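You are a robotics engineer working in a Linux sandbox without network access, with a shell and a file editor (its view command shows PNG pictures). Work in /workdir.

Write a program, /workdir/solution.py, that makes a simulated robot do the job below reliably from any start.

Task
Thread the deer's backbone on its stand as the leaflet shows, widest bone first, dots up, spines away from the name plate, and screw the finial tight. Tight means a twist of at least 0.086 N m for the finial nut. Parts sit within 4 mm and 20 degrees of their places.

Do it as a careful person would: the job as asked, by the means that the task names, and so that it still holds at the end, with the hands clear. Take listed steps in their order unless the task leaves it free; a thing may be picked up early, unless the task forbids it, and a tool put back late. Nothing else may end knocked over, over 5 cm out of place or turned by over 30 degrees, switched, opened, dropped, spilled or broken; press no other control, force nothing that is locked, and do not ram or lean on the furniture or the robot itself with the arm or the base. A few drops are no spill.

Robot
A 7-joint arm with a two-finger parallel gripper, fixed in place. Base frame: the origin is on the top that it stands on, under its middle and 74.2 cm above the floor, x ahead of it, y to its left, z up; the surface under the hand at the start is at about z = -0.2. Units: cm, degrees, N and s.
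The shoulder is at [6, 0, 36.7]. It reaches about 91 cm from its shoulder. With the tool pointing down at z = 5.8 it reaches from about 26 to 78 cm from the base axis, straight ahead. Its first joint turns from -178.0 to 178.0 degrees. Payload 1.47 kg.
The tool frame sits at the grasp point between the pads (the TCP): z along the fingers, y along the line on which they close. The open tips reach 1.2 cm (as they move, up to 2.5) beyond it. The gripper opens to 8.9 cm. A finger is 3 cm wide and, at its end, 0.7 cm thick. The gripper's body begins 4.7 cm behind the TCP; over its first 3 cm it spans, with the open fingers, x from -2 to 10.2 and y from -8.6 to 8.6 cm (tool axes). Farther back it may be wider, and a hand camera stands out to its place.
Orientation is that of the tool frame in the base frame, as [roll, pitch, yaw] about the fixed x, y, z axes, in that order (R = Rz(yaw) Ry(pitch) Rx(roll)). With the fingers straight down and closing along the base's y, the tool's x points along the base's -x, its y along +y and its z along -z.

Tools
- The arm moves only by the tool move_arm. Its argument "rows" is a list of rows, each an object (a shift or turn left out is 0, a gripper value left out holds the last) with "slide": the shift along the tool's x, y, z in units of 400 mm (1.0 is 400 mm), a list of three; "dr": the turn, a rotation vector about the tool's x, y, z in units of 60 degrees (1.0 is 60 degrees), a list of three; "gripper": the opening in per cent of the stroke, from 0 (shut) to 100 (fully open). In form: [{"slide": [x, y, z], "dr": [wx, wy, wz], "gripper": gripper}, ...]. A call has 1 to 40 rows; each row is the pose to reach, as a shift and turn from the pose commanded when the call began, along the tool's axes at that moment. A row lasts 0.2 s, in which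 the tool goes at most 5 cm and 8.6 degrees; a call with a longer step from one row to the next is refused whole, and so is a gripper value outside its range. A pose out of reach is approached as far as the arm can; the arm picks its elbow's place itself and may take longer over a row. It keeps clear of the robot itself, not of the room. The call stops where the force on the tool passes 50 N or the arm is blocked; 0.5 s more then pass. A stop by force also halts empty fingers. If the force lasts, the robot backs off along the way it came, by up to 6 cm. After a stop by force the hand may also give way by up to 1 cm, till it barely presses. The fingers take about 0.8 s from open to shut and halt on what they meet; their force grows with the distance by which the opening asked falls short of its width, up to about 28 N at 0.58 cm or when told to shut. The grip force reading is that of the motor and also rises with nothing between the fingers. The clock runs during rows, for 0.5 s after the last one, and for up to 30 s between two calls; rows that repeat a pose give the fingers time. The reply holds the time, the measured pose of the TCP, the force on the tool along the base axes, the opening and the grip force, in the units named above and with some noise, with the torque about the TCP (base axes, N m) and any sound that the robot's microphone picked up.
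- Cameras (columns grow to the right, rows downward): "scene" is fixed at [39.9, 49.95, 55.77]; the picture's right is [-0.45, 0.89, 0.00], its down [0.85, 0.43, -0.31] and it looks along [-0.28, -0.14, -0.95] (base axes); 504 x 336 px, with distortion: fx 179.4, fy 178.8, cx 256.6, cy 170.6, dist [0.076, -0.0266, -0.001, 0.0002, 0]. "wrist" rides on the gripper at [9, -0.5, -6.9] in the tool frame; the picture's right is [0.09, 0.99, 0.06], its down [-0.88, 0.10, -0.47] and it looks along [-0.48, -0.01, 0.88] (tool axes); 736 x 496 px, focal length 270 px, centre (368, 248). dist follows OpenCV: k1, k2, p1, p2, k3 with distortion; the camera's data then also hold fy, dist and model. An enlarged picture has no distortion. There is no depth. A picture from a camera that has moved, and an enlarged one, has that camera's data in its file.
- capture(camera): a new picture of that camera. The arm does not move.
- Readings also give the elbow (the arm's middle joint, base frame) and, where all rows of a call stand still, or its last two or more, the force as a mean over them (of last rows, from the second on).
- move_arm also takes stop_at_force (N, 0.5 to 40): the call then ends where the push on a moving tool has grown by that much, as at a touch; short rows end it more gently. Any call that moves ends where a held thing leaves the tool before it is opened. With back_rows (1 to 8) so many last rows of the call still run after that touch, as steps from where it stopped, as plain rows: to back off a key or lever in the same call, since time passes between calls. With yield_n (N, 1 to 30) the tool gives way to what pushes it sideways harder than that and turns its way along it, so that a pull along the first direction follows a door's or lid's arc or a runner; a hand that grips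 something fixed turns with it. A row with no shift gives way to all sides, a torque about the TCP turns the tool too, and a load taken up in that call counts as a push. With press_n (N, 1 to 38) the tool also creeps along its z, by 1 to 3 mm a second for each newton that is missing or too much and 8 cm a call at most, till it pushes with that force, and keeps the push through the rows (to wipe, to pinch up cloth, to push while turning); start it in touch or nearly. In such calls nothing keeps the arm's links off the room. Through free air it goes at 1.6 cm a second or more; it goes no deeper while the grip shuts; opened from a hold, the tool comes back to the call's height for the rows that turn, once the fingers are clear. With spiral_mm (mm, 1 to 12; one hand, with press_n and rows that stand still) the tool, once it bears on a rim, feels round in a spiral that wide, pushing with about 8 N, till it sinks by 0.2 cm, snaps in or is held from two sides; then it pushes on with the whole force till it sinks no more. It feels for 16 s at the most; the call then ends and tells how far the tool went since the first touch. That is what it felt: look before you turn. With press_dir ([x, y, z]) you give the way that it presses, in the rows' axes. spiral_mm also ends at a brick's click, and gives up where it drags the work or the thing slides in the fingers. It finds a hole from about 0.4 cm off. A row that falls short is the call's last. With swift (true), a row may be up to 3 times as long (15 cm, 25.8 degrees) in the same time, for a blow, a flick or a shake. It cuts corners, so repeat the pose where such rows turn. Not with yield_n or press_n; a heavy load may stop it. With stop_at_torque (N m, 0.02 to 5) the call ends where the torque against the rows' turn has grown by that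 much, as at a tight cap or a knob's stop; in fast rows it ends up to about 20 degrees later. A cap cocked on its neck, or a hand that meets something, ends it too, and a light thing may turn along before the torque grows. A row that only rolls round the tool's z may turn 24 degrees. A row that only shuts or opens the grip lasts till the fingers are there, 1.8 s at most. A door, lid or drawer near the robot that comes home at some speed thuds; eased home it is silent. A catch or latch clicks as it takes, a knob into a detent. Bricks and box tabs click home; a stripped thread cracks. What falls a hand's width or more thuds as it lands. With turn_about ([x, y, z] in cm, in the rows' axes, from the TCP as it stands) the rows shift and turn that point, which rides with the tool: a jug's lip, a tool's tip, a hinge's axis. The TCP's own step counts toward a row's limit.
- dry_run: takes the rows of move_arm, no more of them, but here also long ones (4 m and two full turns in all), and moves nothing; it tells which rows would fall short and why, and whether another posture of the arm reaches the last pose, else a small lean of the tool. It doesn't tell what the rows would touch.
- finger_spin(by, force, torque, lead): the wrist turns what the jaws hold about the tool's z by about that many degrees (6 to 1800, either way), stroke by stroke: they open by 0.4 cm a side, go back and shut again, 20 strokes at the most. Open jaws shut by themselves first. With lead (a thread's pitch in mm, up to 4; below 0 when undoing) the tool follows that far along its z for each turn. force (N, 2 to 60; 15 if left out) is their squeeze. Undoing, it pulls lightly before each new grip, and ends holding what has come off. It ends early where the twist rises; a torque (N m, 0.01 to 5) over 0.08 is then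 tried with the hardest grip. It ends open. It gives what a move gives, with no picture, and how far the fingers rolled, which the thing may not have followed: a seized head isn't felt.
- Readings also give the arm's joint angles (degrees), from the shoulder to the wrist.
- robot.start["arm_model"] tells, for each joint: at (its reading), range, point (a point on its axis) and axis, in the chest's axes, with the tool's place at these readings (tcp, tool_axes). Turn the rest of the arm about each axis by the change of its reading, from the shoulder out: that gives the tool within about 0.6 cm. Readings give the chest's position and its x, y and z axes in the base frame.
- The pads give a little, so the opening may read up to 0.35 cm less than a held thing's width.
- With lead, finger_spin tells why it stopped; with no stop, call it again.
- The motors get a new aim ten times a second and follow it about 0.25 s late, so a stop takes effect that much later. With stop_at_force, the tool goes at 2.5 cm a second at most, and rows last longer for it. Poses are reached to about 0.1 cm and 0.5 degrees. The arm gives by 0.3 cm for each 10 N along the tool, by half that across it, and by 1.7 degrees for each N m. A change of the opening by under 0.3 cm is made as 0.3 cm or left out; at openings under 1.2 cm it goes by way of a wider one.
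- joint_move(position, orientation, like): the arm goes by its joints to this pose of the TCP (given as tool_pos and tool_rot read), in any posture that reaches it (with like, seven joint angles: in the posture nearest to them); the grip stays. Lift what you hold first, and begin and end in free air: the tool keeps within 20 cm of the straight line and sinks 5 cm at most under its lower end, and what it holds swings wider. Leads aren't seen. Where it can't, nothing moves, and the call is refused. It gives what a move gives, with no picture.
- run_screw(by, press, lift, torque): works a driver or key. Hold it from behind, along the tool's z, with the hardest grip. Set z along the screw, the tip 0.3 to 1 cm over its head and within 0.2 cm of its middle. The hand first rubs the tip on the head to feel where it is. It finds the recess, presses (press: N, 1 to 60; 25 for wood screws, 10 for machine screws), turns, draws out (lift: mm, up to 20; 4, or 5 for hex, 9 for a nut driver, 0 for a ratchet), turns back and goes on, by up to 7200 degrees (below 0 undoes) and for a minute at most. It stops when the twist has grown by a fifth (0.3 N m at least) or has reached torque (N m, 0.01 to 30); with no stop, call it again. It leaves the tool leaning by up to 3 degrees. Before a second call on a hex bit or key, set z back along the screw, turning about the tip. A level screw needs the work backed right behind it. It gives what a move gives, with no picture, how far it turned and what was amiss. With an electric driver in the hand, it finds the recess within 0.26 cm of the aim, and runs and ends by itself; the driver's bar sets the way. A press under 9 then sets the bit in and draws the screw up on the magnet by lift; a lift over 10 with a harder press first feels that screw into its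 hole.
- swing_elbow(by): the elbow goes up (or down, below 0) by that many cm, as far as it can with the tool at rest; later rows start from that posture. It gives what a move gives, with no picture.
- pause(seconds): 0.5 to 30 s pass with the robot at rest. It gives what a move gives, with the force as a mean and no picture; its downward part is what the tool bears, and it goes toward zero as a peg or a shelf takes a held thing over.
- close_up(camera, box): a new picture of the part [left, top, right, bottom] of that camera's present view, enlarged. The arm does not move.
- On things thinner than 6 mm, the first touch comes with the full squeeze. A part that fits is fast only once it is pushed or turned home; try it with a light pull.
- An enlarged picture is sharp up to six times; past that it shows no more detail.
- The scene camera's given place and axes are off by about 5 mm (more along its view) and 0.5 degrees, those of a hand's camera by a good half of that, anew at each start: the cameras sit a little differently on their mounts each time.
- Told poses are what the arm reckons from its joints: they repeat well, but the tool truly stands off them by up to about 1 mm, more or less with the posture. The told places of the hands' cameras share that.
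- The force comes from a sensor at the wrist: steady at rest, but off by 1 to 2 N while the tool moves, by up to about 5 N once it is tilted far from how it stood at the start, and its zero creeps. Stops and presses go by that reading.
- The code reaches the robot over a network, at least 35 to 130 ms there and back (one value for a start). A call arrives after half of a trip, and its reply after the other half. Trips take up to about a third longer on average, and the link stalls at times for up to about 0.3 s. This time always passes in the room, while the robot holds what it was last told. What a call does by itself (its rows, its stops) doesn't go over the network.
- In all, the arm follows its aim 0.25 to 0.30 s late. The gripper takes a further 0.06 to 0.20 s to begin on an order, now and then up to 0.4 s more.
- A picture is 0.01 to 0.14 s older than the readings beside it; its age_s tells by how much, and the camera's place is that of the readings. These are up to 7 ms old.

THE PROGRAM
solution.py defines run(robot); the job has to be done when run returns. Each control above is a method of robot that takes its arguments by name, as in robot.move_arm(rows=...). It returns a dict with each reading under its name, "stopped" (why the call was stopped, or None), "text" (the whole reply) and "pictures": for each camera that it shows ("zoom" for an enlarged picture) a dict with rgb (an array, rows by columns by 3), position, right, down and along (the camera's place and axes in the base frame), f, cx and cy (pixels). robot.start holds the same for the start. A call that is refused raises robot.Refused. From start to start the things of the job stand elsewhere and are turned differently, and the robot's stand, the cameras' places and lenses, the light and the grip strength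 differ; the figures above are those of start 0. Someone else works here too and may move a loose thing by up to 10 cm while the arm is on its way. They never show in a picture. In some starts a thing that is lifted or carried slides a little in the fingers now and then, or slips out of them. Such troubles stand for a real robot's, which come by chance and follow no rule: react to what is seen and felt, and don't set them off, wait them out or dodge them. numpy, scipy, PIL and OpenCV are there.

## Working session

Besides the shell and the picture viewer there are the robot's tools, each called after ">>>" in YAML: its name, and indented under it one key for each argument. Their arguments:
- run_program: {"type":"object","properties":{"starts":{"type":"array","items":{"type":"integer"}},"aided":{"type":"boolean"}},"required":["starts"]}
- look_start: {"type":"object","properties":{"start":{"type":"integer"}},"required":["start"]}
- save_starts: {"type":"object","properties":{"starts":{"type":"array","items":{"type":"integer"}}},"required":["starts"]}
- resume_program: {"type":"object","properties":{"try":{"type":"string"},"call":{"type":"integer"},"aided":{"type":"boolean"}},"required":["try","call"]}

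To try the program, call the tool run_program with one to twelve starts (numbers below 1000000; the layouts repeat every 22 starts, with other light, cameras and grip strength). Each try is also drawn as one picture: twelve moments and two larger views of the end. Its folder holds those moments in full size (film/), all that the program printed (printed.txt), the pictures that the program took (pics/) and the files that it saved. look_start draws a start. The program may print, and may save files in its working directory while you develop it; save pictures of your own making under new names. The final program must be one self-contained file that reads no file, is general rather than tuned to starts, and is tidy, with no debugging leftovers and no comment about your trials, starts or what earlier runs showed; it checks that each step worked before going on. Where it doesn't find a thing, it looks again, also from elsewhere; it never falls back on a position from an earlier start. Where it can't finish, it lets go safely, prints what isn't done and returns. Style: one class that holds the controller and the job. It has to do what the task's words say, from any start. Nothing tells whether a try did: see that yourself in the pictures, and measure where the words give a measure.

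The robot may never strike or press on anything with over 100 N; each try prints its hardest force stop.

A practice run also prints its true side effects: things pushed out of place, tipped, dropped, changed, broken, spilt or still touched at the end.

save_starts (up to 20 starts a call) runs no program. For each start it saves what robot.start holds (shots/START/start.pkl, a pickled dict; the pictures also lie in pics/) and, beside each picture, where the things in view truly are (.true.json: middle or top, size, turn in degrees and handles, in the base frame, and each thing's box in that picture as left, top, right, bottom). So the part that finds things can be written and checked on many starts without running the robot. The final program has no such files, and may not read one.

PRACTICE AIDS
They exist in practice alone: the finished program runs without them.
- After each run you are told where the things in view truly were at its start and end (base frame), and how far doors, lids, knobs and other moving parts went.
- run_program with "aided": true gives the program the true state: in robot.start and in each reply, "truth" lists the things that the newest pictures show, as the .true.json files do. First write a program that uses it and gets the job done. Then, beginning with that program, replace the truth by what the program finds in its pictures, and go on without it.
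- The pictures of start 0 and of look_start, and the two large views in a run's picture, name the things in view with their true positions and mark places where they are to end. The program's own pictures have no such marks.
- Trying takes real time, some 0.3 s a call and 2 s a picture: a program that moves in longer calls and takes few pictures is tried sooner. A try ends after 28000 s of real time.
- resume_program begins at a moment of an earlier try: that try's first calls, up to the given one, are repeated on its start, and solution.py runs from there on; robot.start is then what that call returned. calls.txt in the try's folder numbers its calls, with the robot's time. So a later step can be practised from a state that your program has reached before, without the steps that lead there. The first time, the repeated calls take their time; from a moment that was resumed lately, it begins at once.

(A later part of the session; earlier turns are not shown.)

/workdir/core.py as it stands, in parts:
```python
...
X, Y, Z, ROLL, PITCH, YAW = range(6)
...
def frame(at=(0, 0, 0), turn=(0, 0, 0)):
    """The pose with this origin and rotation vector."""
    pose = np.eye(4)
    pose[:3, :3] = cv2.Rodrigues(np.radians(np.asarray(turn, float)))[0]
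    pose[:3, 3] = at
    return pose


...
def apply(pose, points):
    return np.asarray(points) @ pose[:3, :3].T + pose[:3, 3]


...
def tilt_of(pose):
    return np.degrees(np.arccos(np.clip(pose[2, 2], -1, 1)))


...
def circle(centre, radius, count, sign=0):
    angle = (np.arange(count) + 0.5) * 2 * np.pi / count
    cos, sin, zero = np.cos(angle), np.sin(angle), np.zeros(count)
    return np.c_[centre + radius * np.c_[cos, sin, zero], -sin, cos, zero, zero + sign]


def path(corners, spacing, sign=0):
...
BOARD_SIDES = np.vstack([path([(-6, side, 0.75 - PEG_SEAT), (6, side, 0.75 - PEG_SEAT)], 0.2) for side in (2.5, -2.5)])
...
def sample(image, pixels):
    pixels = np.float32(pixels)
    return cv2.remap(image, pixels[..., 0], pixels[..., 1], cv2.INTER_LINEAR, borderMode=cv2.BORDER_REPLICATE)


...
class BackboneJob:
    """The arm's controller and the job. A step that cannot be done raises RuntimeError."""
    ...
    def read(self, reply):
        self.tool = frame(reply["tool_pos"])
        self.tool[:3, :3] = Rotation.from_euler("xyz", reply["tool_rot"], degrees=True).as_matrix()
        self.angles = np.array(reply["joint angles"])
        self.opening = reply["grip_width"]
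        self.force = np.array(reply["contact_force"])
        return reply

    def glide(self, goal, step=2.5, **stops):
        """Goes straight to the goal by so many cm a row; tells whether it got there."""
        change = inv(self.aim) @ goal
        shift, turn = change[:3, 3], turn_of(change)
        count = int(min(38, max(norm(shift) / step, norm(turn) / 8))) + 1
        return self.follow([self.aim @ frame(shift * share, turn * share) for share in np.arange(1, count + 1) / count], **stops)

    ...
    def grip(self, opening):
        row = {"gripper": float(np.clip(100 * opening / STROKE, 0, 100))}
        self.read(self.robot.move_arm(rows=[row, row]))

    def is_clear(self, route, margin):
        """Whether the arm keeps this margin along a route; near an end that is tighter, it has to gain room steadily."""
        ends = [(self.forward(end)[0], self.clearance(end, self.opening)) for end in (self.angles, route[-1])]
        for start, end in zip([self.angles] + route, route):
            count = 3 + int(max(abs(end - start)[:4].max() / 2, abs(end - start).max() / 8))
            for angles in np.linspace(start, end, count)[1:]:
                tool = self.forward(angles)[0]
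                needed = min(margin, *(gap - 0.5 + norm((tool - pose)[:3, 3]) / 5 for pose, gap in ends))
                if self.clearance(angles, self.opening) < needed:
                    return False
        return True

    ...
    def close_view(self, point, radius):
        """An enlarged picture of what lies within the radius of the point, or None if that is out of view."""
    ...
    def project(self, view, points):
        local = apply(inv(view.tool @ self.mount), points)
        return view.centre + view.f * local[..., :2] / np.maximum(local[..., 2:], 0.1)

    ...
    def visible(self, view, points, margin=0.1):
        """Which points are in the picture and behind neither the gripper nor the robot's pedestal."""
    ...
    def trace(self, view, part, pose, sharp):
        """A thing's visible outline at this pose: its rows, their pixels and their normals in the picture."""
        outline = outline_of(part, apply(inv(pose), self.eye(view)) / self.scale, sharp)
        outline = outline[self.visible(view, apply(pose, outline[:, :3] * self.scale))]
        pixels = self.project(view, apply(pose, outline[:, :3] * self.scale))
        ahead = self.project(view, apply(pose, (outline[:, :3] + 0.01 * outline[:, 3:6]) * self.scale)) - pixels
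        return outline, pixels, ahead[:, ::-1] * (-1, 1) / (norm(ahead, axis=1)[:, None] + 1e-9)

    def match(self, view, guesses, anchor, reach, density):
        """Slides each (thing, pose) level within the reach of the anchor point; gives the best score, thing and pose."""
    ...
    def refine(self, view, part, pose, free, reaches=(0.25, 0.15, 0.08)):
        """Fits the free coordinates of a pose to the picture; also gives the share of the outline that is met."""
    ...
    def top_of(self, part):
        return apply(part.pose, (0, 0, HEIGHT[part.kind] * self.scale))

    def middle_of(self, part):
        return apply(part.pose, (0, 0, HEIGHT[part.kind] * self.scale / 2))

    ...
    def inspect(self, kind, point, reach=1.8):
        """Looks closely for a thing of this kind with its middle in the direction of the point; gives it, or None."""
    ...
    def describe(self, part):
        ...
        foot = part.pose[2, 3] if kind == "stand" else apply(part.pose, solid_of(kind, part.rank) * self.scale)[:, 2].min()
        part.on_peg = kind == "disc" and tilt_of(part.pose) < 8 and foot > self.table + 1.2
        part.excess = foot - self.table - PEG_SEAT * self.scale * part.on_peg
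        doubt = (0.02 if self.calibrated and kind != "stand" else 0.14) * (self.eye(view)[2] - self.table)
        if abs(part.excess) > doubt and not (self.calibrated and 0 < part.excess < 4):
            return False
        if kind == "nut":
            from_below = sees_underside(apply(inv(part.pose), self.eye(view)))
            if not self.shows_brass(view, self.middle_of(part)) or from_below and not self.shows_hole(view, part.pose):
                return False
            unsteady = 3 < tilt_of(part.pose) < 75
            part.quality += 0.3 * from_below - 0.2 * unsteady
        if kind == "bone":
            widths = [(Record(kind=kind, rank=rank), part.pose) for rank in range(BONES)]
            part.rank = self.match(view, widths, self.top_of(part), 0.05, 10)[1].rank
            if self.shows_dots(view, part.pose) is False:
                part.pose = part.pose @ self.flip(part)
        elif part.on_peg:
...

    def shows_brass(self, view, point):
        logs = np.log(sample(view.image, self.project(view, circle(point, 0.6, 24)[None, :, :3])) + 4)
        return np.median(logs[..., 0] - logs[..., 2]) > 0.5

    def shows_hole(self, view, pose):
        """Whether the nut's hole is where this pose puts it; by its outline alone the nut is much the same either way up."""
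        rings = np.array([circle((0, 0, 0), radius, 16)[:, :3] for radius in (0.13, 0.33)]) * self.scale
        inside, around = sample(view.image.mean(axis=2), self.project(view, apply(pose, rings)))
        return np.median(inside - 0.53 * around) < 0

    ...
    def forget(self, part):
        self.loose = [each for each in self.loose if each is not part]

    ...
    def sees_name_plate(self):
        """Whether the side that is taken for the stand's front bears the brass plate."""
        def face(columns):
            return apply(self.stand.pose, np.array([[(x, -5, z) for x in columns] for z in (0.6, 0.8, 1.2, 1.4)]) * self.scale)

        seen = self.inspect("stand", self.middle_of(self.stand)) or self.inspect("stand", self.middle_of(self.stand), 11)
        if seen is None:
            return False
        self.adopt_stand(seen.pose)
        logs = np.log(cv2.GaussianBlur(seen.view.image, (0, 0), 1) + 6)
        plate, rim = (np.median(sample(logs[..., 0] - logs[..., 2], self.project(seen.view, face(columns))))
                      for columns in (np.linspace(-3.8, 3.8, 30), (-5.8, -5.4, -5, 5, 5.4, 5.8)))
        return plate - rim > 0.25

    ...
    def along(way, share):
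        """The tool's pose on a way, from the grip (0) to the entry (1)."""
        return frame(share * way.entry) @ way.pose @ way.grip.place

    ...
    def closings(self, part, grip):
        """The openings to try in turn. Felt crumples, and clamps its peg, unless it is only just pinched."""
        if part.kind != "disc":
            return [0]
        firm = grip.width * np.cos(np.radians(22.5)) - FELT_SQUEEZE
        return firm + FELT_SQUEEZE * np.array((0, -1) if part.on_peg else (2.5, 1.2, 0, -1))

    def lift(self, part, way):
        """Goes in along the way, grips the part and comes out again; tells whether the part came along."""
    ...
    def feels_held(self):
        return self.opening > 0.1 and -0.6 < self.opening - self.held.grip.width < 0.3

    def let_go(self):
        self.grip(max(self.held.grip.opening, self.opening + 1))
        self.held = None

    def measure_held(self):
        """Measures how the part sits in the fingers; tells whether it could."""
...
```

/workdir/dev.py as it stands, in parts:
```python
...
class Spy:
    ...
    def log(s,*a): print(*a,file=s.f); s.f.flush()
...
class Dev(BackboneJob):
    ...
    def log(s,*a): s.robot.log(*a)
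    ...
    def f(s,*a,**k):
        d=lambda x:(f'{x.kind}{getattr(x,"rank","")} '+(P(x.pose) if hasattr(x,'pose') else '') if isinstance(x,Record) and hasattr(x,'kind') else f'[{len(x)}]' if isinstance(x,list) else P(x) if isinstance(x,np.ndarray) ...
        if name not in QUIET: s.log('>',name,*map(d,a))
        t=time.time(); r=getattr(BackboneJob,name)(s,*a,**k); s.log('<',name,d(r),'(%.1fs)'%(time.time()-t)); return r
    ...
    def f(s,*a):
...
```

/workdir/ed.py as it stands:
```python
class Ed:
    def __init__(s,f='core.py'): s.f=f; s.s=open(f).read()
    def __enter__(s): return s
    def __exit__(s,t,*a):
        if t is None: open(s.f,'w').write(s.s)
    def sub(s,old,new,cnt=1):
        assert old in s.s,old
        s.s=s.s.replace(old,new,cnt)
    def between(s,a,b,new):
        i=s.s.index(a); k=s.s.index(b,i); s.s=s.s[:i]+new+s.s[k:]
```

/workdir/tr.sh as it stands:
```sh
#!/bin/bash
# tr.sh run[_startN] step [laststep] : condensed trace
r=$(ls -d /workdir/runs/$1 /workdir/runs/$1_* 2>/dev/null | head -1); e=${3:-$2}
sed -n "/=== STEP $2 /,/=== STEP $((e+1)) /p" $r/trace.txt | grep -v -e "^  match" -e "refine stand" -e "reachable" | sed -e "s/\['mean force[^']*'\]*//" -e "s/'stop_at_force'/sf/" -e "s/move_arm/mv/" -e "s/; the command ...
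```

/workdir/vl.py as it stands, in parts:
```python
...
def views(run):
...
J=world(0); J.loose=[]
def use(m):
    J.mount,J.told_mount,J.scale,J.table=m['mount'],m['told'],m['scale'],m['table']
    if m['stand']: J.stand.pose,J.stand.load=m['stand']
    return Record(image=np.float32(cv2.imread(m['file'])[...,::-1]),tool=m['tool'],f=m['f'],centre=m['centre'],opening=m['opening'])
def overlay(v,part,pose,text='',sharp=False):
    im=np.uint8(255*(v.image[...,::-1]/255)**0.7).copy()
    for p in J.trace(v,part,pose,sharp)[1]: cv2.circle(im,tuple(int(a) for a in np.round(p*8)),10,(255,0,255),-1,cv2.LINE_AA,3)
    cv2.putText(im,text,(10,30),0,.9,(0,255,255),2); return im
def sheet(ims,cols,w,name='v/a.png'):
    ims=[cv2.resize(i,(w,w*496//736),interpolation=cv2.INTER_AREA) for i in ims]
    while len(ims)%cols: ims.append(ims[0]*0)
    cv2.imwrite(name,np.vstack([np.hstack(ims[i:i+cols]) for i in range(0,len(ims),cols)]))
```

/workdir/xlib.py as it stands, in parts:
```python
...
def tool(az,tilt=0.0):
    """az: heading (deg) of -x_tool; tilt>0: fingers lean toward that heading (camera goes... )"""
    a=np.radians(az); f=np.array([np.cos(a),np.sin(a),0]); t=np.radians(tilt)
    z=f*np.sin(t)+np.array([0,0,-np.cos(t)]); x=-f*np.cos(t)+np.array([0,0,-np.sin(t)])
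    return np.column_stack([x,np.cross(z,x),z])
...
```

```bash
cd /workdir && W=140 ./tr.sh 026_start117 2 8 | grep -e STEP -e "refine tip" -e "sf:" -e "^< lead" -e "^held" -e "refine bone pic.* 1[67]\.[0-9 ]*\]" | sed 's/STOP stopped in/STOP/;s/: the force.*//' | awk '/STEP/{p=($3%2==0)} p' | head -90
```

```text
=== STEP 2 after call 64
   #70 t67.8 mv 8 {sf: 5} [19.6, -23.72, 3.82] F [-0.4, 0.7, 0.6] Tz 0.01 w 2.13 0.1 STOP row 5
   #89 t89.1 mv 8 {sf: 5} [20.0, -29.03, 2.27] F [0.2, 0.6, 0.1] Tz 0.0 w 2.17 0.1  
  refine tip pic[52] q0.74 [34.16 -3.35 -0.5 ] yaw -31.7 d [-0.01 -0.01  0.  ]
  refine tip pic[53] q0.89 [34.11 -3.28 -0.5 ] yaw -31.7 d [-0.  0.  0.]
held True ([4.396, -0.015, 2.777], 'axis', array([ 0.05, -0.06]))
  refine bone pic[55] q0.97 [34.03 -3.31 16.92] yaw -31.8 tilt 0.6 d [ 0.  0. -0.]
held True ([4.394, -0.017, 2.78], 'axis', array([ 0.09, -0.02]))
   #104 t112.5 mv 22 {sf: 3} [36.41, 0.39, 17.63] F [0.0, 0.5, 0.4] Tz 0.0 w 0.36 18.8  
   #105 t114.3 mv 6 {sf: 4} [36.42, 0.37, 17.19] F [0.0, 0.9, -0.1] Tz 0.0 w 0.36 18.6  
   #106 t119.5 mv 29 {sf: 5} [36.39, 0.39, 9.09] F [-0.2, 0.4, 0.1] Tz 0.0 w 0.36 18.4 STOP row 23
< lead_bone True (12.8s)
=== STEP 4 after call 141
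   #147 t170.9 mv 8 {sf: 5} [44.01, 10.72, 2.25] F [0.3, 0.1, 0.2] Tz 0.0 w 2.13 0.1  
  refine tip pic[69] q0.72 [34.13 -3.34 -0.4 ] yaw -31.7 d [ 0.01 -0.02  0.  ]
  refine tip pic[70] q0.91 [34.12 -3.34 -0.4 ] yaw -31.7 d [ 0.01 -0.01  0.  ]
held True ([4.391, -0.017, 2.75], 'axis', array([-0.18, -0.08]))
  refine bone pic[72] q0.98 [34.09 -3.26 16.92] yaw -31.7 d [-0. -0.  0.]
held True ([4.394, -0.017, 2.748], 'axis', array([-0.17, -0.03]))
   #161 t186.2 mv 22 {sf: 3} [36.46, 0.36, 18.93] F [-0.3, 0.3, 0.5] Tz 0.0 w 0.36 19.0 STOP row 6
< lead_bone False (1.9s)
held True ([4.396, -0.016, 2.738], 'axis', array([-0.35, -0.09]))
  refine tip pic[75] q0.71 [34.14 -3.36 -0.39] yaw -31.7 d [ 0. -0.  0.]
  refine tip pic[76] q0.89 [34.12 -3.33 -0.39] yaw -31.7 d [-0.01  0.02  0.  ]
held True ([4.397, -0.023, 2.74], 'axis', array([-0.37,  0.18]))
  refine bone pic[78] q0.93 [34.11 -3.29 16.93] yaw -31.7 d [-0.    0.01 -0.  ]
held True ([4.393, -0.016, 2.741], 'axis', array([-0.25, -0.07]))
   #174 t199.5 mv 22 {sf: 3} [36.46, 0.38, 17.69] F [0.3, 0.1, 0.5] Tz 0.0 w 0.36 18.9  
   #175 t201.4 mv 6 {sf: 4} [36.43, 0.36, 17.18] F [-0.2, 0.3, 0.7] Tz 0.0 w 0.36 18.8  
   #176 t205.9 mv 26 {sf: 5} [36.44, 0.35, 10.31] F [-0.2, 0.0, 0.3] Tz 0.0 w 0.36 19.1 STOP row 20
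< lead_bone True (16.5s)
=== STEP 6 after call 211
   #217 t254.8 mv 8 {sf: 5} [57.83, -28.9, 2.28] F [0.1, 0.1, 0.6] Tz 0.0 w 2.17 0.1  
  refine tip pic[92] q0.73 [34.12 -3.35 -0.36] yaw -31.7 d [-0.02 -0.01  0.  ]
  refine tip pic[93] q0.81 [34.14 -3.34 -0.36] yaw -31.7 d [-0.01  0.01  0.  ]
held True ([4.482, -0.018, 2.799], 'axis', array([-0.15, -0.05]))
  refine bone pic[95] q0.94 [34.12 -3.27 16.93] yaw -31.8 tilt 0.3 d [0.01 0.   0.  ]
held True ([4.478, -0.022, 2.794], 'axis', array([0.06, 0.1 ]))
   #231 t269.8 mv 22 {sf: 3} [36.55, 0.49, 18.97] F [-0.2, 0.5, 0.2] Tz 0.0 w 0.36 19.1 STOP row 7
< lead_bone False (2.9s)
held True ([4.497, -0.008, 2.69], 'axis', array([-1.63, -0.03]))
  refine tip pic[98] q0.68 [34.11 -3.35 -0.37] yaw -31.7 d [-0.02 -0.    0.  ]
  refine tip pic[99] q0.82 [34.13 -3.34 -0.37] yaw -31.7 d [ 0.   -0.02  0.  ]
held True ([4.494, -0.017, 2.694], 'axis', array([-1.63, -0.  ]))
  refine bone pic[101] q0.96 [34.1  -3.29 16.9 ] yaw -31.9 tilt 0.3 d [-0.   -0.    0.01]
held True ([4.496, -0.015, 2.686], 'axis', array([-1.57, -0.08]))
   #244 t284.5 mv 22 {sf: 3} [36.42, 0.4, 17.66] F [-0.3, 0.2, 0.6] Tz 0.0 w 0.36 18.3  
   #245 t286.4 mv 6 {sf: 4} [36.4, 0.43, 17.33] F [-0.8, -1.8, 0.9] Tz 0.04 w 0.36 18.6  
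   #246 t289.0 mv 20 {sf: 5} [36.42, 0.41, 13.98] F [-0.3, -0.2, 0.2] Tz -0.01 w 0.36 19.2 STOP row 10
< lead_bone True (30.4s)
=== STEP 8 after call 281
   #287 t340.5 mv 8 {sf: 5} [31.77, 9.74, 2.34] F [-0.5, 0.3, 0.5] Tz 0.01 w 2.17 0.0  
  refine tip pic[115] q0.74 [34.13 -3.35 -0.38] yaw -31.8 d [0.   0.01 0.  ]
  refine tip pic[116] q0.88 [34.13 -3.34 -0.38] yaw -31.8 d [-0.  0.  0.]
held True ([4.385, -0.015, 2.828], 'axis', array([-0.17, -0.07]))
  refine bone pic[118] q0.97 [34.12 -3.31 16.9 ] yaw -31.7 d [0. 0. 0.]
held True ([4.381, -0.015, 2.827], 'axis', array([-0.05, -0.03]))
   #303 t363.9 mv 22 {sf: 3} [36.43, 0.39, 17.76] F [-0.3, -0.1, -0.1] Tz 0.01 w 0.36 18.3  
   #304 t365.7 mv 6 {sf: 4} [36.42, 0.38, 17.28] F [-0.2, 0.3, 0.3] Tz 0.0 w 0.36 18.2  
   #305 t369.1 mv 14 {sf: 5} [36.38, 0.39, 12.5] F [-0.9, 0.1, 0.0] Tz 0.0 w 0.36 18.3 STOP row 14
< lead_bone True (43.4s)
```

```bash
cd /workdir && for s in 117 119 120; do echo "## $s"; W=330 ./tr.sh 026_start$s 13 | sed -n '/< line_up True/,$p' | sed 's/\["stopped.*//' | head -24; done; grep -h -A3 -B3 "REFUSED" runs/026_start119/trace.txt | cut -c1-250 | head -20
```

```text
## 117
< line_up True (14.4s)
   #450 t558.2 mv 26 {sf: 3} [34.24, -3.24, 19.08] F [-1.1, 0.6, 0.6] Tz 0.01 w 2.28 20.6 STOP stopped in row 9: the force on the tool changed by as much as was asked
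   #451 t575.7 mv 2 {'press_n': 8, 'spiral_mm': 3} [34.22, -3.2, 18.19] F [-0.5, -5.0, 7.9] Tz 0.0 w 2.24 20.6  , 'the tool went since the first touch: [-0.01, 0.04, -0.25]']
< start_finial True (147.4s)
> tighten
> spin 1
   #452 t635.5 finger_spin  {'by': 1800, 'force': 15, 'lead': 0.7, 'torque': 0.15} [34.09, -3.35, 17.95] F [-0.8, 0.2, 0.8] Tz -0.01 w 3.4 0.0  , 'fingers rolled: 980.0', 'strokes: 6']
   #453 t695.8 finger_spin  {'by': 1800, 'force': 15, 'lead': 0.7, 'torque': 0.15} [34.12, -3.38, 17.82] F [-0.5, -0.3, 0.3] Tz 0.0 w 3.4 0.0  , 'fingers rolled: 910.0', 'strokes: 6']
   #454 t718.4 finger_spin  {'by': 1800, 'force': 15, 'lead': 0.7, 'torque': 0.15} [34.17, -3.33, 17.8] F [-0.8, 0.3, 0.9] Tz -0.01 w 3.4 0.1 STOP the twist at the wrist rose to the torque asked for , 'fingers rolled: 85.0', 'strokes: 3', 'stopped: the twist at the wrist rose to the torque asked for']
< spin (5.486111111111111, 'the twist at the wrist rose to the torque asked for') (881.3s)
   #455 t719.8 mv 4  [34.14, -3.31, 21.9] F [-1.1, 0.3, 0.9] Tz -0.01 w 3.4 0.0  
< tighten True (882.2s)
   #456 t721.6 joint_move   [32.94, 3.32, 23.86] F [-0.8, 0.2, 0.8] Tz -0.01 w 3.4 0.0 q [  5 -34   2 163   1  51 128]  
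  refine nut pic[161] q0.85 [34.08 -3.33 15.38] yaw -31.8 d [0.07 0.02 0.  ]
   #458 t722.9 joint_move   [40.65, -1.46, 23.91] F [-0.8, 0.3, 0.9] Tz -0.02 w 3.4 0.0 q [  1 -16  -3 149  -1  47 120]  
  refine nut pic[162] q0.85 [34.12 -3.31 15.38] yaw -31.8 d [-0.    0.03  0.  ]
< is_seated True (3.3s)
< screw_finial None (1044.5s)
   #460 t724.7 mv 3 {sf: 8} [40.54, -1.4, 26.0] F [-0.6, 0.3, 0.2] Tz -0.01 w 3.4 0.1  
   #461 t726.2 mv 4  [40.56, -1.37, 32.98] F [-1.1, 0.5, 0.6] Tz -0.01 w 3.4 0.0  
## 119
< line_up True (15.9s)
   #546 t775.7 mv 26 {sf: 3} [32.99, 45.17, 18.63] F [-0.9, 0.9, -1.2] Tz 0.01 w 2.33 27.5 STOP stopped in row 16: the force on the tool changed by as much as was asked
< start_finial True (43.1s)
> tighten
> spin 1
   #547 t839.5 finger_spin  {'by': 1800, 'force': 15, 'lead': 0.7, 'torque': 0.15} [33.09, 45.15, 18.31] F [0.2, -0.5, 0.0] Tz 0.02 w 3.52 0.1  , 'fingers rolled: 1200.0', 'strokes: 7']
   #548 t899.3 finger_spin  {'by': 1800, 'force': 15, 'lead': 0.7, 'torque': 0.15} [32.99, 45.16, 18.09] F [0.1, -0.4, -0.2] Tz 0.01 w 3.44 0.1  , 'fingers rolled: 880.0', 'strokes: 6']
   #549 t951.7 finger_spin  {'by': 1800, 'force': 15, 'lead': 0.7, 'torque': 0.15} [33.08, 45.15, 17.89] F [0.0, -0.4, 0.0] Tz 0.01 w 3.4 0.0 STOP the twist at the wrist rose to the torque asked for , 'fingers rolled: 412.0', 'strokes: 6', 'stopped: the twist at the wrist rose to the torque asked for']
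< spin (6.9222222222222225, 'the twist at the wrist rose to the torque asked for') (1096.7s)
   #550 t953.1 mv 4  [33.1, 45.17, 21.85] F [0.1, -0.5, -0.3] Tz 0.01 w 3.4 0.1  
< tighten True (1097.7s)
   #551 t955.5 joint_move   [38.41, 49.35, 23.88] F [0.3, -0.2, 0.2] Tz 0.02 w 3.4 0.0 q [  55   28    2   94   -2   58 -119]  
  refine nut pic[176] q0.84 [33.01 45.15 15.32] yaw -93.3 d [ 0.02 -0.05  0.  ]
   #553 t956.8 joint_move   [37.8, 40.33, 23.89] F [0.2, -0.1, -0.1] Tz 0.01 w 3.4 0.1 q [  50   14    2  115   -1   51 -124]  
  refine nut pic[177] q0.85 [33.04 45.13 15.32] yaw -93.3 d [0.06 0.02 0.  ]
< is_seated True (3.4s)
< screw_finial None (1307.3s)
   #555 t958.6 mv 3 {sf: 8} [37.8, 40.35, 25.99] F [0.3, -0.3, -0.3] Tz 0.02 w 3.4 0.0  
   #556 t960.0 mv 4  [37.76, 40.39, 32.96] F [-0.1, -0.3, -0.3] Tz 0.01 w 3.4 0.1  
## 120
< line_up True (12.3s)
   #575 t749.5 mv 27 {sf: 3} [48.95, -2.53, 19.69] F [-0.4, 0.0, -1.8] Tz 0.01 w 2.44 25.7 STOP stopped in row 20: the force on the tool changed by as much as was asked
< start_finial True (31.6s)
> tighten
> spin 1
   #576 t809.4 finger_spin  {'by': 1800, 'force': 15, 'lead': 0.7, 'torque': 0.15} [48.91, -2.61, 19.48] F [-0.6, 0.1, -0.1] Tz 0.0 w 3.75 0.0  , 'fingers rolled: 930.0', 'strokes: 6']
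   #577 t869.5 finger_spin  {'by': 1800, 'force': 15, 'lead': 0.7, 'torque': 0.15} [49.0, -2.59, 19.33] F [-0.7, 0.1, 0.2] Tz 0.0 w 3.75 0.0  , 'fingers rolled: 900.0', 'strokes: 6']
   #578 t893.3 finger_spin  {'by': 1800, 'force': 15, 'lead': 0.7, 'torque': 0.15} [48.99, -2.57, 19.3] F [-0.5, 0.1, 0.1] Tz -0.01 w 3.72 0.0 STOP the twist at the wrist rose to the torque asked for , 'fingers rolled: 37.0', 'strokes: 2', 'stopped: the twist at the wrist rose to the torque asked for']
< spin (5.186111111111112, 'the twist at the wrist rose to the torque asked for') (886.6s)
   #579 t894.7 mv 4  [48.99, -2.56, 23.16] F [-0.3, 0.2, 0.1] Tz -0.01 w 3.72 0.0  
< tighten True (887.5s)
   #580 t898.8 joint_move   [48.31, 4.18, 25.08] F [0.0, 0.1, 0.0] Tz 0.0 w 3.72 0.2 q [ -1  -3   7 133   0  49 132]  
  refine nut pic[198] q0.90 [48.89 -2.56 16.52] yaw -36.7 d [0.04 0.03 0.  ]
   #582 t900.0 joint_move   [55.51, -1.23, 25.09] F [-0.5, -0.1, -0.2] Tz -0.01 w 3.72 0.1 q [ -4  10   3 118  -1  52 126]  
  refine nut pic[199] q0.94 [48.94 -2.58 16.52] yaw -36.7 d [0.   0.07 0.  ]
< is_seated True (4.7s)
< screw_finial None (935.4s)
   #584 t901.2 mv 2 {sf: 8} [55.52, -1.24, 26.02] F [-0.3, 0.6, -0.3] Tz 0.0 w 3.72 0.1  
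   #585 t902.6 mv 4  [55.47, -1.24, 33.0] F [-0.5, 0.4, -0.1] Tz 0.0 w 3.72 0.1  
< fetch None (14.2s)
> line_up
> check_stand
   REFUSED joint_move {'position': [31.16778592557108, 28.634161590079145, 25.99951057413986], 'orientation': [179.8883013315073, -0.09617464304367287, -130.48746393816714], 'like': [10.335591046866485, -14.770962934246743, 37.36756900331477, 140.945
   #126 t155.4 move_arm 37 {'stop_at_force': 10} [29.81, 32.25, 17.53] F [0.1, 0.0, -0.4] Tz -0.01 w 0.36 25.7  
   #127 t163.2 move_arm 36 {'stop_at_force': 10} [31.12, 28.6, 26.01] F [0.2, -0.2, -0.3] Tz 0.0 w 0.36 25.5  
   #128 t169.7 joint_move   [38.35, 49.32, 23.82] F [-0.1, -0.1, -0.1] Tz 0.0 w 0.36 25.8 q [  54   28    4   94   -2   58 -118]  
--
< reachable [6] (0.1s)
< reachable [24] (0.1s)
   #517 t710.7 joint_move   [6.98, 43.19, 14.05] F [0.4, 0.3, -1.0] Tz 0.02 w 2.33 27.8 q [ 79  18   1 128  32  48  45]  
   REFUSED joint_move {'position': [3.2558724780437274, 44.22910863644829, 6.83444128929963], 'orientation': [179.99898473600228, -59.99926233343565, -50.000094732930506], 'like': [106.02348851533328, 65.38264280836647, -0.39948723681156373, 69.51957
   #518 t718.8 move_arm 37 {'stop_at_force': 10} [2.86, 43.35, 10.98] F [0.0, 0.0, -0.7] Tz 0.01 w 2.28 27.8  
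   #519 t726.8 move_arm 37 {'stop_at_force': 10} [2.12, 42.98, 8.21] F [0.0, 0.0, -0.8] Tz 0.0 w 2.28 28.2  
   #520 t734.8 move_arm 37 {'stop_at_force': 10} [2.99, 43.66, 6.82] F [0.3, 0.0, -0.7] Tz -0.02 w 2.28 27.6  
```

```bash
cd /workdir && cat > t15.py <<'E'
from vl import *
import re,sys
rows=[]
for d in sorted(glob.glob('runs/02[1236]_*')):
    run=os.path.basename(d)
    try: V=views(run)
    except Exception as e: continue
    T=open(d+'/trace.txt').read()
    for k in sorted(set(int(x) for x in re.findall(r'refine disc pic\[(\d+)\][^\n]*\nheld',T))):
        m=V[k]
        if not m['held'] or m['file'] is None: continue
        v=use(m); part=Record(kind='disc',rank=0); last=v.tool@m['held'][2]; free=(X,Y,Z,ROLL,PITCH); out=[]
        for fin in ((0.08,0.05),(0.1,0.08)):
            fits=[J.refine(v,part,last,free,(0.15,*fin))]
            if fits[0][1]<0.75:
                slid=J.match(v,[(part,last)],apply(last,(0,0,.5)),1.0,12)[2]; fits.append(J.refine(v,part,slid,free,(0.25,0.15,*fin)))
            out.append(max(fits,key=lambda f:f[1]))
        rows.append((out[0][1],out[1][1],run,k,norm((out[0][0]-out[1][0])[:2,3]),tilt_of(inv(last)@out[1][0]),overlay(v,part,out[1][0],f'{run[1:]} {k} {out[0][1]:.2f} {out[1][1]:.2f}') if out[0][1]<0.72 else None))
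rows.sort(key=lambda r:r[0]); print(len(rows),np.percentile([r[0] for r in rows],[5,10,25,50]),np.percentile([r[4] for r in rows],[50,90,97]))
ims=[r[-1] for r in rows if r[-1] is not None and r[0]>0.3]; print(len(ims)); sheet(ims[:25],5,320)
E
python t15.py
```

```text
487 [0.71 0.85 0.9  0.94] [0.   0.01 0.03]
23
```

View /workdir/v/a.png

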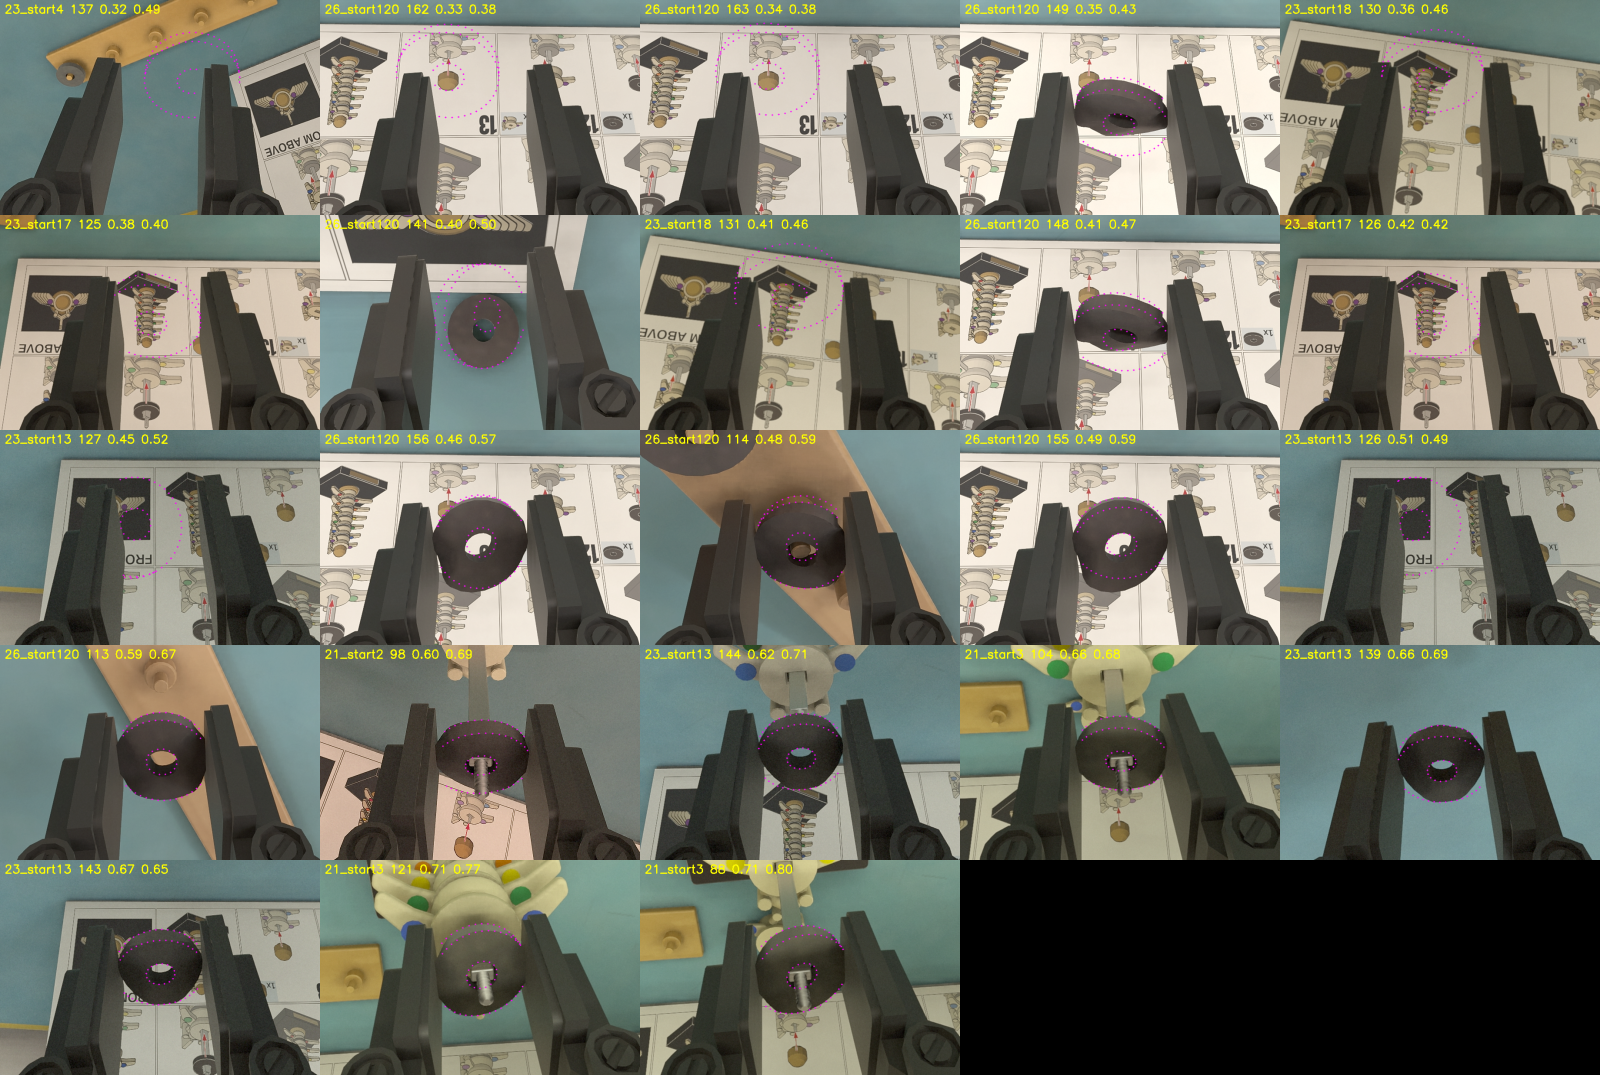

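```bash
cd /workdir && cat > t16.py <<'E'
from vl import *
import re,sys
rows=[]
for d in sorted(glob.glob('runs/02[1236]_*')):
    run=os.path.basename(d)
    V=views(run); T=open(d+'/trace.txt').read()
    for m in re.finditer(r'refine disc pic\[(\d+)\](?:(?!refine).)*?> lift disc0 \[([^\]]*)\] yaw (\S+)(?:(?!> lift).)*?w (2\.\d+) (\S+)(?:(?!> lift).)*?refine disc pic\[(\d+)\]',T,re.S):
        a,b=int(m[1]),int(m[6]); pose=frame(np.array(m[2].split(),float),(0,0,float(m[3])))
        if V[b]['file'] is None: continue
        va=use(V[a]); vb=use(V[b])
        if pose[2,3]<J.table+1: continue
        top=apply(pose,(0,0,.5)); s=[J.match(v,[(Record(kind='board'),pose)],top,0.3,12)[0] for v in (va,vb)]
        rows.append((round(s[1],2),round(s[0],2),run,b,float(m[5])))
rows.sort(); print(len(rows)); [print(*r) for r in rows[:12]]; print(np.percentile([r[4] for r in rows],[10,25,50,75,90,97]))
E
python t16.py
```

```text
146
0.33 0.58 022_start10 72 0.7
0.33 0.58 023_start17 119 2.3
0.34 0.52 023_start13 45 3.2
0.34 0.56 023_start18 45 0.9
0.34 0.57 021_start4 57 2.0
0.34 0.58 023_start4 61 2.1
0.35 0.54 022_start4 59 2.0
0.35 0.59 023_start16 138 2.0
0.35 0.59 023_start19 51 0.7
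0.36 0.57 021_start5 53 2.0
0.36 0.59 026_start121 53 0.9
0.37 0.55 026_start120 62 3.4
[0.85 1.42 2.   2.58 3.   3.27]
```

```bash
cd /workdir && sed -n '/=== STEP 9 /,/=== STEP 10 /p' runs/026_start120/trace.txt | grep -E "^   #" | head -28 | sed 's/\[[-0-9., ]*\] F/F/' | cut -c1-190
```

```text
   #277 t343.6 move_arm 2  F [0.0, 0.0, -0.4] Tz 0.01 w 3.81 0.0  ['mean force: [0.03, 0.05, -0.41]']
   #278 t346.4 joint_move   F [-0.3, 0.0, -0.6] Tz 0.0 w 3.81 0.2 q [-17  65  -2  56  -9  54  68]  
   #279 t347.5 pause  {'seconds': 0.5} F [-0.3, 0.0, -0.6] Tz 0.01 w 3.81 0.1  ['mean force: [-0.33, 0.08, -0.52]']
   #281 t348.8 move_arm 3  F [-0.1, -0.2, -0.3] Tz 0.0 w 3.81 0.1  
   #282 t351.8 move_arm 8 {'stop_at_force': 5} F [-0.2, 0.1, -0.4] Tz -0.01 w 3.81 0.0  
   #283 t352.9 move_arm 2  F [0.1, 0.1, -0.1] Tz 0.0 w 2.72 2.9  ['mean force: [0.04, 0.16, -0.08]']
   #284 t354.9 move_arm 7  F [-0.2, 0.1, -0.4] Tz -0.01 w 2.63 1.2  
   #285 t356.3 move_arm 4  F [0.2, -0.1, -0.4] Tz -0.02 w 2.63 1.0  
   #287 t359.8 move_arm 14 {'stop_at_force': 3} F [-0.2, 0.3, -0.2] Tz -0.01 w 2.6 0.3  
   #288 t361.2 move_arm 2  F [-0.3, 0.1, -0.2] Tz -0.01 w 3.81 0.1  ['mean force: [-0.28, 0.16, -0.25]']
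   #289 t363.3 move_arm 2  F [0.0, 0.1, 0.2] Tz -0.02 w 2.69 3.0  ['mean force: [-0.35, 0.18, 0.09]']
   #290 t365.3 move_arm 7  F [0.0, 0.1, -0.8] Tz -0.03 w 2.69 3.5  
   #291 t366.7 move_arm 4  F [-0.2, -0.2, -0.9] Tz -0.01 w 2.69 3.5  
   #293 t370.4 move_arm 14 {'stop_at_force': 3} F [0.4, 0.3, 0.6] Tz 0.0 w 2.63 3.9  
   #294 t371.8 move_arm 2  F [-0.3, -0.1, -0.2] Tz 0.0 w 3.84 0.1  ['mean force: [-0.18, 0.04, 0.1]']
   #295 t372.9 move_arm 3  F [-0.2, 0.2, -0.6] Tz 0.0 w 3.84 0.1  
   #296 t374.4 move_arm 2  F [-0.2, 0.0, -0.1] Tz 0.0 w 3.84 0.0  ['mean force: [-0.16, 0.0, -0.12]']
   #297 t375.1 joint_move   F [-0.2, 0.1, -0.2] Tz 0.01 w 3.84 0.0 q [-16  66  -3  55  -8  55  67]  
   #298 t376.2 pause  {'seconds': 0.5} F [-0.1, 0.0, -0.2] Tz 0.0 w 3.84 0.0  ['mean force: [-0.16, 0.0, -0.12]']
   #300 t377.5 move_arm 2  F [0.0, -0.1, -0.4] Tz 0.0 w 3.84 0.0  
   #301 t379.6 move_arm 8 {'stop_at_force': 5} F [-0.3, -0.1, 0.2] Tz 0.0 w 3.84 0.0  
   #302 t381.6 move_arm 2  F [-0.7, 0.1, 0.3] Tz 0.0 w 2.72 1.2 STOP stopped in row 2: the held thing left the tool; the commanded pose is now the measured one ['mean force: [-0.36, 0.01, 0.
   #303 t383.5 move_arm 7  F [-0.6, -0.2, -0.9] Tz 0.01 w 2.69 2.2  
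   #304 t384.9 move_arm 4  F [-0.1, 0.0, -1.3] Tz -0.01 w 2.69 2.2  
   #306 t387.4 joint_move   F [-0.7, 0.0, -0.5] Tz -0.01 w 2.6 0.8 q [  5  -3   1 134   0  49 132]  
   #309 t389.2 move_arm 5  F [0.0, -0.1, -0.2] Tz 0.01 w 2.6 0.1  
   #312 t390.8 move_arm 4  F [0.1, 0.3, -0.2] Tz -0.01 w 2.6 0.1  
   #313 t391.8 move_arm 2  F [-0.6, 0.1, -0.2] Tz -0.02 w 2.6 0.3  
```

```bash
cd /workdir && cat > e.py <<'E'
from ed import Ed
with Ed() as e:
    e.between('''    def closings(self, part, grip):''','''    def feels_held(self):''','''    def lift(self, part, way):
        """Goes in along the way, grips the part and comes out again; tells whether the part came along, and nothing else.

        Felt crumples, and clamps its peg, unless it is only just pinched."""
        goal, felt = self.along(way, 0), part.kind == "disc"
        closing = felt * (FELT_PINCH * way.grip.width + FELT_STEP * (-1 if part.on_peg else 1.5))
        for _ in range(4 if felt else 1):
            self.glide(self.along(way, 0.5))
            self.glide(goal, 0.4, stop_at_force=5)
            if self.tool[2, 3] > goal[2, 3] + 0.2:
                break
            self.grip(closing)
            self.held, part.grip, part.in_hand = part, way.grip, inv(self.tool) @ way.pose
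            clamped = False
            if self.feels_held():
                self.glide(self.along(way, 0.28), 0.25)
                self.glide(self.along(way, 1), 1.2)
                clamped = part.on_peg and self.board_came_up(part, self.close_view(self.top_of(part), 5))
                if not clamped and (self.measure_held() if felt else self.feels_held()):
                    self.forget(part)
                    return True
                if self.feels_held():
                    self.glide(goal, 0.4, stop_at_force=3)
            self.let_go()
            closing += FELT_STEP * (2 if clamped else -1)
        self.glide(self.along(way, 1))
        return False

    def board_came_up(self, disc, view):
        """Whether the board now hides the mat that was seen beside it before the disc was lifted."""
        beside = apply(disc.pose, BOARD_SIDES[:, :3] * (1, 1.2, 1) * self.scale)
        beside = beside[self.visible(view, beside, 0.3) & self.visible(disc.view, beside, 0.3)]
        if len(beside) < 10:
            return False
        before, after = (np.log(sample(cv2.blur(each.image, (5, 5)), self.project(each, beside[None]))[0] + 6) for each in (disc.view, view))
        red, green, _ = (after - before).T
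        return ((red > 0) & (red > green + 0.25)).mean() > 0.2

''')
    e.sub("FELT_SQUEEZE = 0.07","FELT_PINCH, FELT_STEP = 0.924, 0.07")
    e.sub('''        fits = [self.refine(view, part, last, free, (0.15, 0.08, 0.05))]
''','''        reaches = (0.15, 0.1, 0.08) if part.kind == "disc" else (0.15, 0.08, 0.05)
        fits = [self.refine(view, part, last, free, reaches)]
''')
    e.sub("self.refine(view, part, slid, free, (0.25, 0.15, 0.08, 0.05))","self.refine(view, part, slid, free, (0.25, *reaches))")
E
python e.py; cat > t16.py <<'E'
from vl import *
import re,sys,inspect,textwrap
src=textwrap.dedent(inspect.getsource(BackboneJob.board_came_up)).replace('.mean() > 0.2','.mean(), len(beside)').replace('return False','return 0,len(beside)'); exec(src)
rows=[]
for d in sorted(glob.glob('runs/02[1236]_*')):
    run=os.path.basename(d)
    V=views(run); T=open(d+'/trace.txt').read()
    for m in re.finditer(r'refine disc pic\[(\d+)\](?:(?!refine).)*?> lift disc0 \[([^\]]*)\] yaw (\S+)(?:(?!> lift).)*?w (2\.\d+) (\S+)(?:(?!> lift).)*?refine disc pic\[(\d+)\]',T,re.S):
      for b in [int(m[6])]+[114]*(run=='026_start120' and m[6]=='113'):
        a=int(m[1]); pose=frame(np.array(m[2].split(),float),(0,0,float(m[3])))
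        if V[b]['file'] is None: continue
        va=use(V[a]); vb=use(V[b])
        if pose[2,3]<J.table+1: continue
        s,n=board_came_up(J,Record(pose=pose,view=va),vb); rows.append((round(float(s),2),n,run,b))
rows.sort(); print(len(rows)); [print(*r) for r in rows[-6:]]; print(np.percentile([r[1] for r in rows],[1,10,25,50]))
E
python t16.py
```

```text
147
0.18 34 026_start120 114
0.23 47 021_start2 59
0.25 44 021_start0 71
0.26 42 021_start0 97
0.27 44 021_start0 148
0.27 45 021_start0 114
[20. 34. 37. 40.]
```

```bash
cd /workdir && cat >> t16.py <<'E'
ims=[]
for run,a,b in (('026_start120',112,114),('026_start120',115,116),('021_start0',113,114)):
    V=views(run); T=open(f'runs/{run}/trace.txt').read(); m=re.search(r'refine disc pic\[%d\].*?> lift disc0 \[([^\]]*)\] yaw (\S+)'%a,T,re.S)
    pose=frame(np.array(m[1].split(),float),(0,0,float(m[2]))); va=use(V[a]); vb=use(V[b]); P=apply(pose, BOARD_SIDES[:, :3] * (1, 1.2, 1) * J.scale); ok=J.visible(va,P,.3)&J.visible(vb,P,.3)
    for v in (va,vb):
        im=np.uint8(v.image[...,::-1]).copy()
        for p,o in zip(J.project(v,P),ok): cv2.circle(im,tuple(map(int,p)),3,(255,0,255) if o else (0,255,255),-1)
        ims.append(im)
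sheet(ims,2,500)
E
sed -i "s/runs\/02\[1236\]_\*/runs\/026_*/" t16.py; python t16.py
```

```text
31
0.0 42 026_start118 71
0.08 39 026_start116 99
0.1 40 026_start116 46
0.15 40 026_start116 64
0.16 32 026_start120 116
0.18 34 026_start120 114
[23.6 34.  37.  38. ]
```

View /workdir/v/a.png

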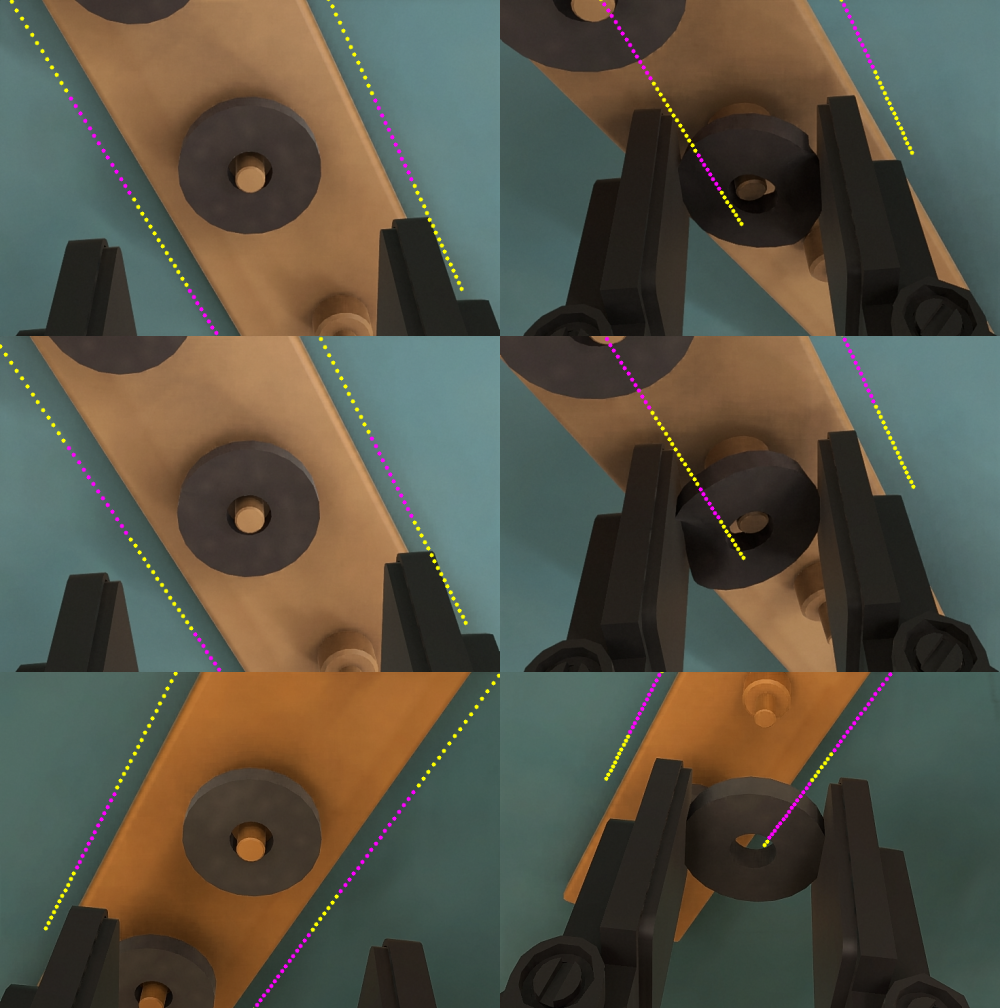

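```bash
cd /workdir && cat > e.py <<'E'
from ed import Ed
with Ed() as e:
    e.between('''    def board_came_up(self, disc, view):''','''    def feels_held(self):''','''    def board_came_up(self, disc, view):
        """Whether wood now hides the mat that was seen beside the board before the disc was lifted."""
        within, beside = (apply(disc.pose, BOARD_SIDES[:, :3] * (1, out, 1) * self.scale) for out in (0.8, 1.2))
        shown = self.visible(view, beside, 0.3) & self.visible(disc.view, beside, 0.3)
        wood = np.percentile(self.warmth(disc.view, within), 70)
        before, after = (abs(self.warmth(each, beside) - wood) for each in (disc.view, view))
        return (shown & (before > 0.4) & (after < before / 5)).sum() > 5

''')
    e.between('''    def shows_brass(self, view, point):''','''    def shows_hole(self''','''    def warmth(self, view, points):
        """How much redder than blue the picture is at these points."""
        logs = np.log(sample(cv2.GaussianBlur(view.image, (0, 0), 1), self.project(view, points[None]))[0] + 5)
        return logs[:, 0] - logs[:, 2]

''')
    e.sub('''            if not self.shows_brass(view, self.middle_of(part)) or from_below and not self.shows_hole(view, part.pose):
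''','''            brass = np.median(self.warmth(view, circle(self.middle_of(part), 0.6, 24)[:, :3])) > 0.5
            if not brass or from_below and not self.shows_hole(view, part.pose):
''')
    e.between('''        def face(columns):''','''        seen = self.inspect("stand"''','''        def face(columns):
            return apply(self.stand.pose, np.array(list(product(columns, [-5], (0.6, 0.8, 1.2, 1.4)))) * self.scale)

''')
    e.between('''        logs = np.log(cv2.GaussianBlur(seen.view.image, (0, 0), 1) + 6)''','''        return plate - rim''','''        plate, rim = (np.median(self.warmth(seen.view, face(columns)))
                      for columns in (np.linspace(-3.8, 3.8, 30), (-5.8, -5.4, -5, 5, 5.4, 5.8)))
''')
E
python e.py; sed -i "s/.replace('.mean() > 0.2','.mean(), len(beside)')/.replace('.sum() > 5','.sum(), shown.sum()')/; s/runs\/026_\*/runs\/02[1236]_*/" t16.py; python t16.py
```

```text
147
0.0 59 022_start4 93
0.0 59 022_start4 111
0.0 59 023_start13 45
0.0 60 023_start13 62
5.0 32 026_start120 116
6.0 34 026_start120 114
[20. 34. 37. 40.]
```

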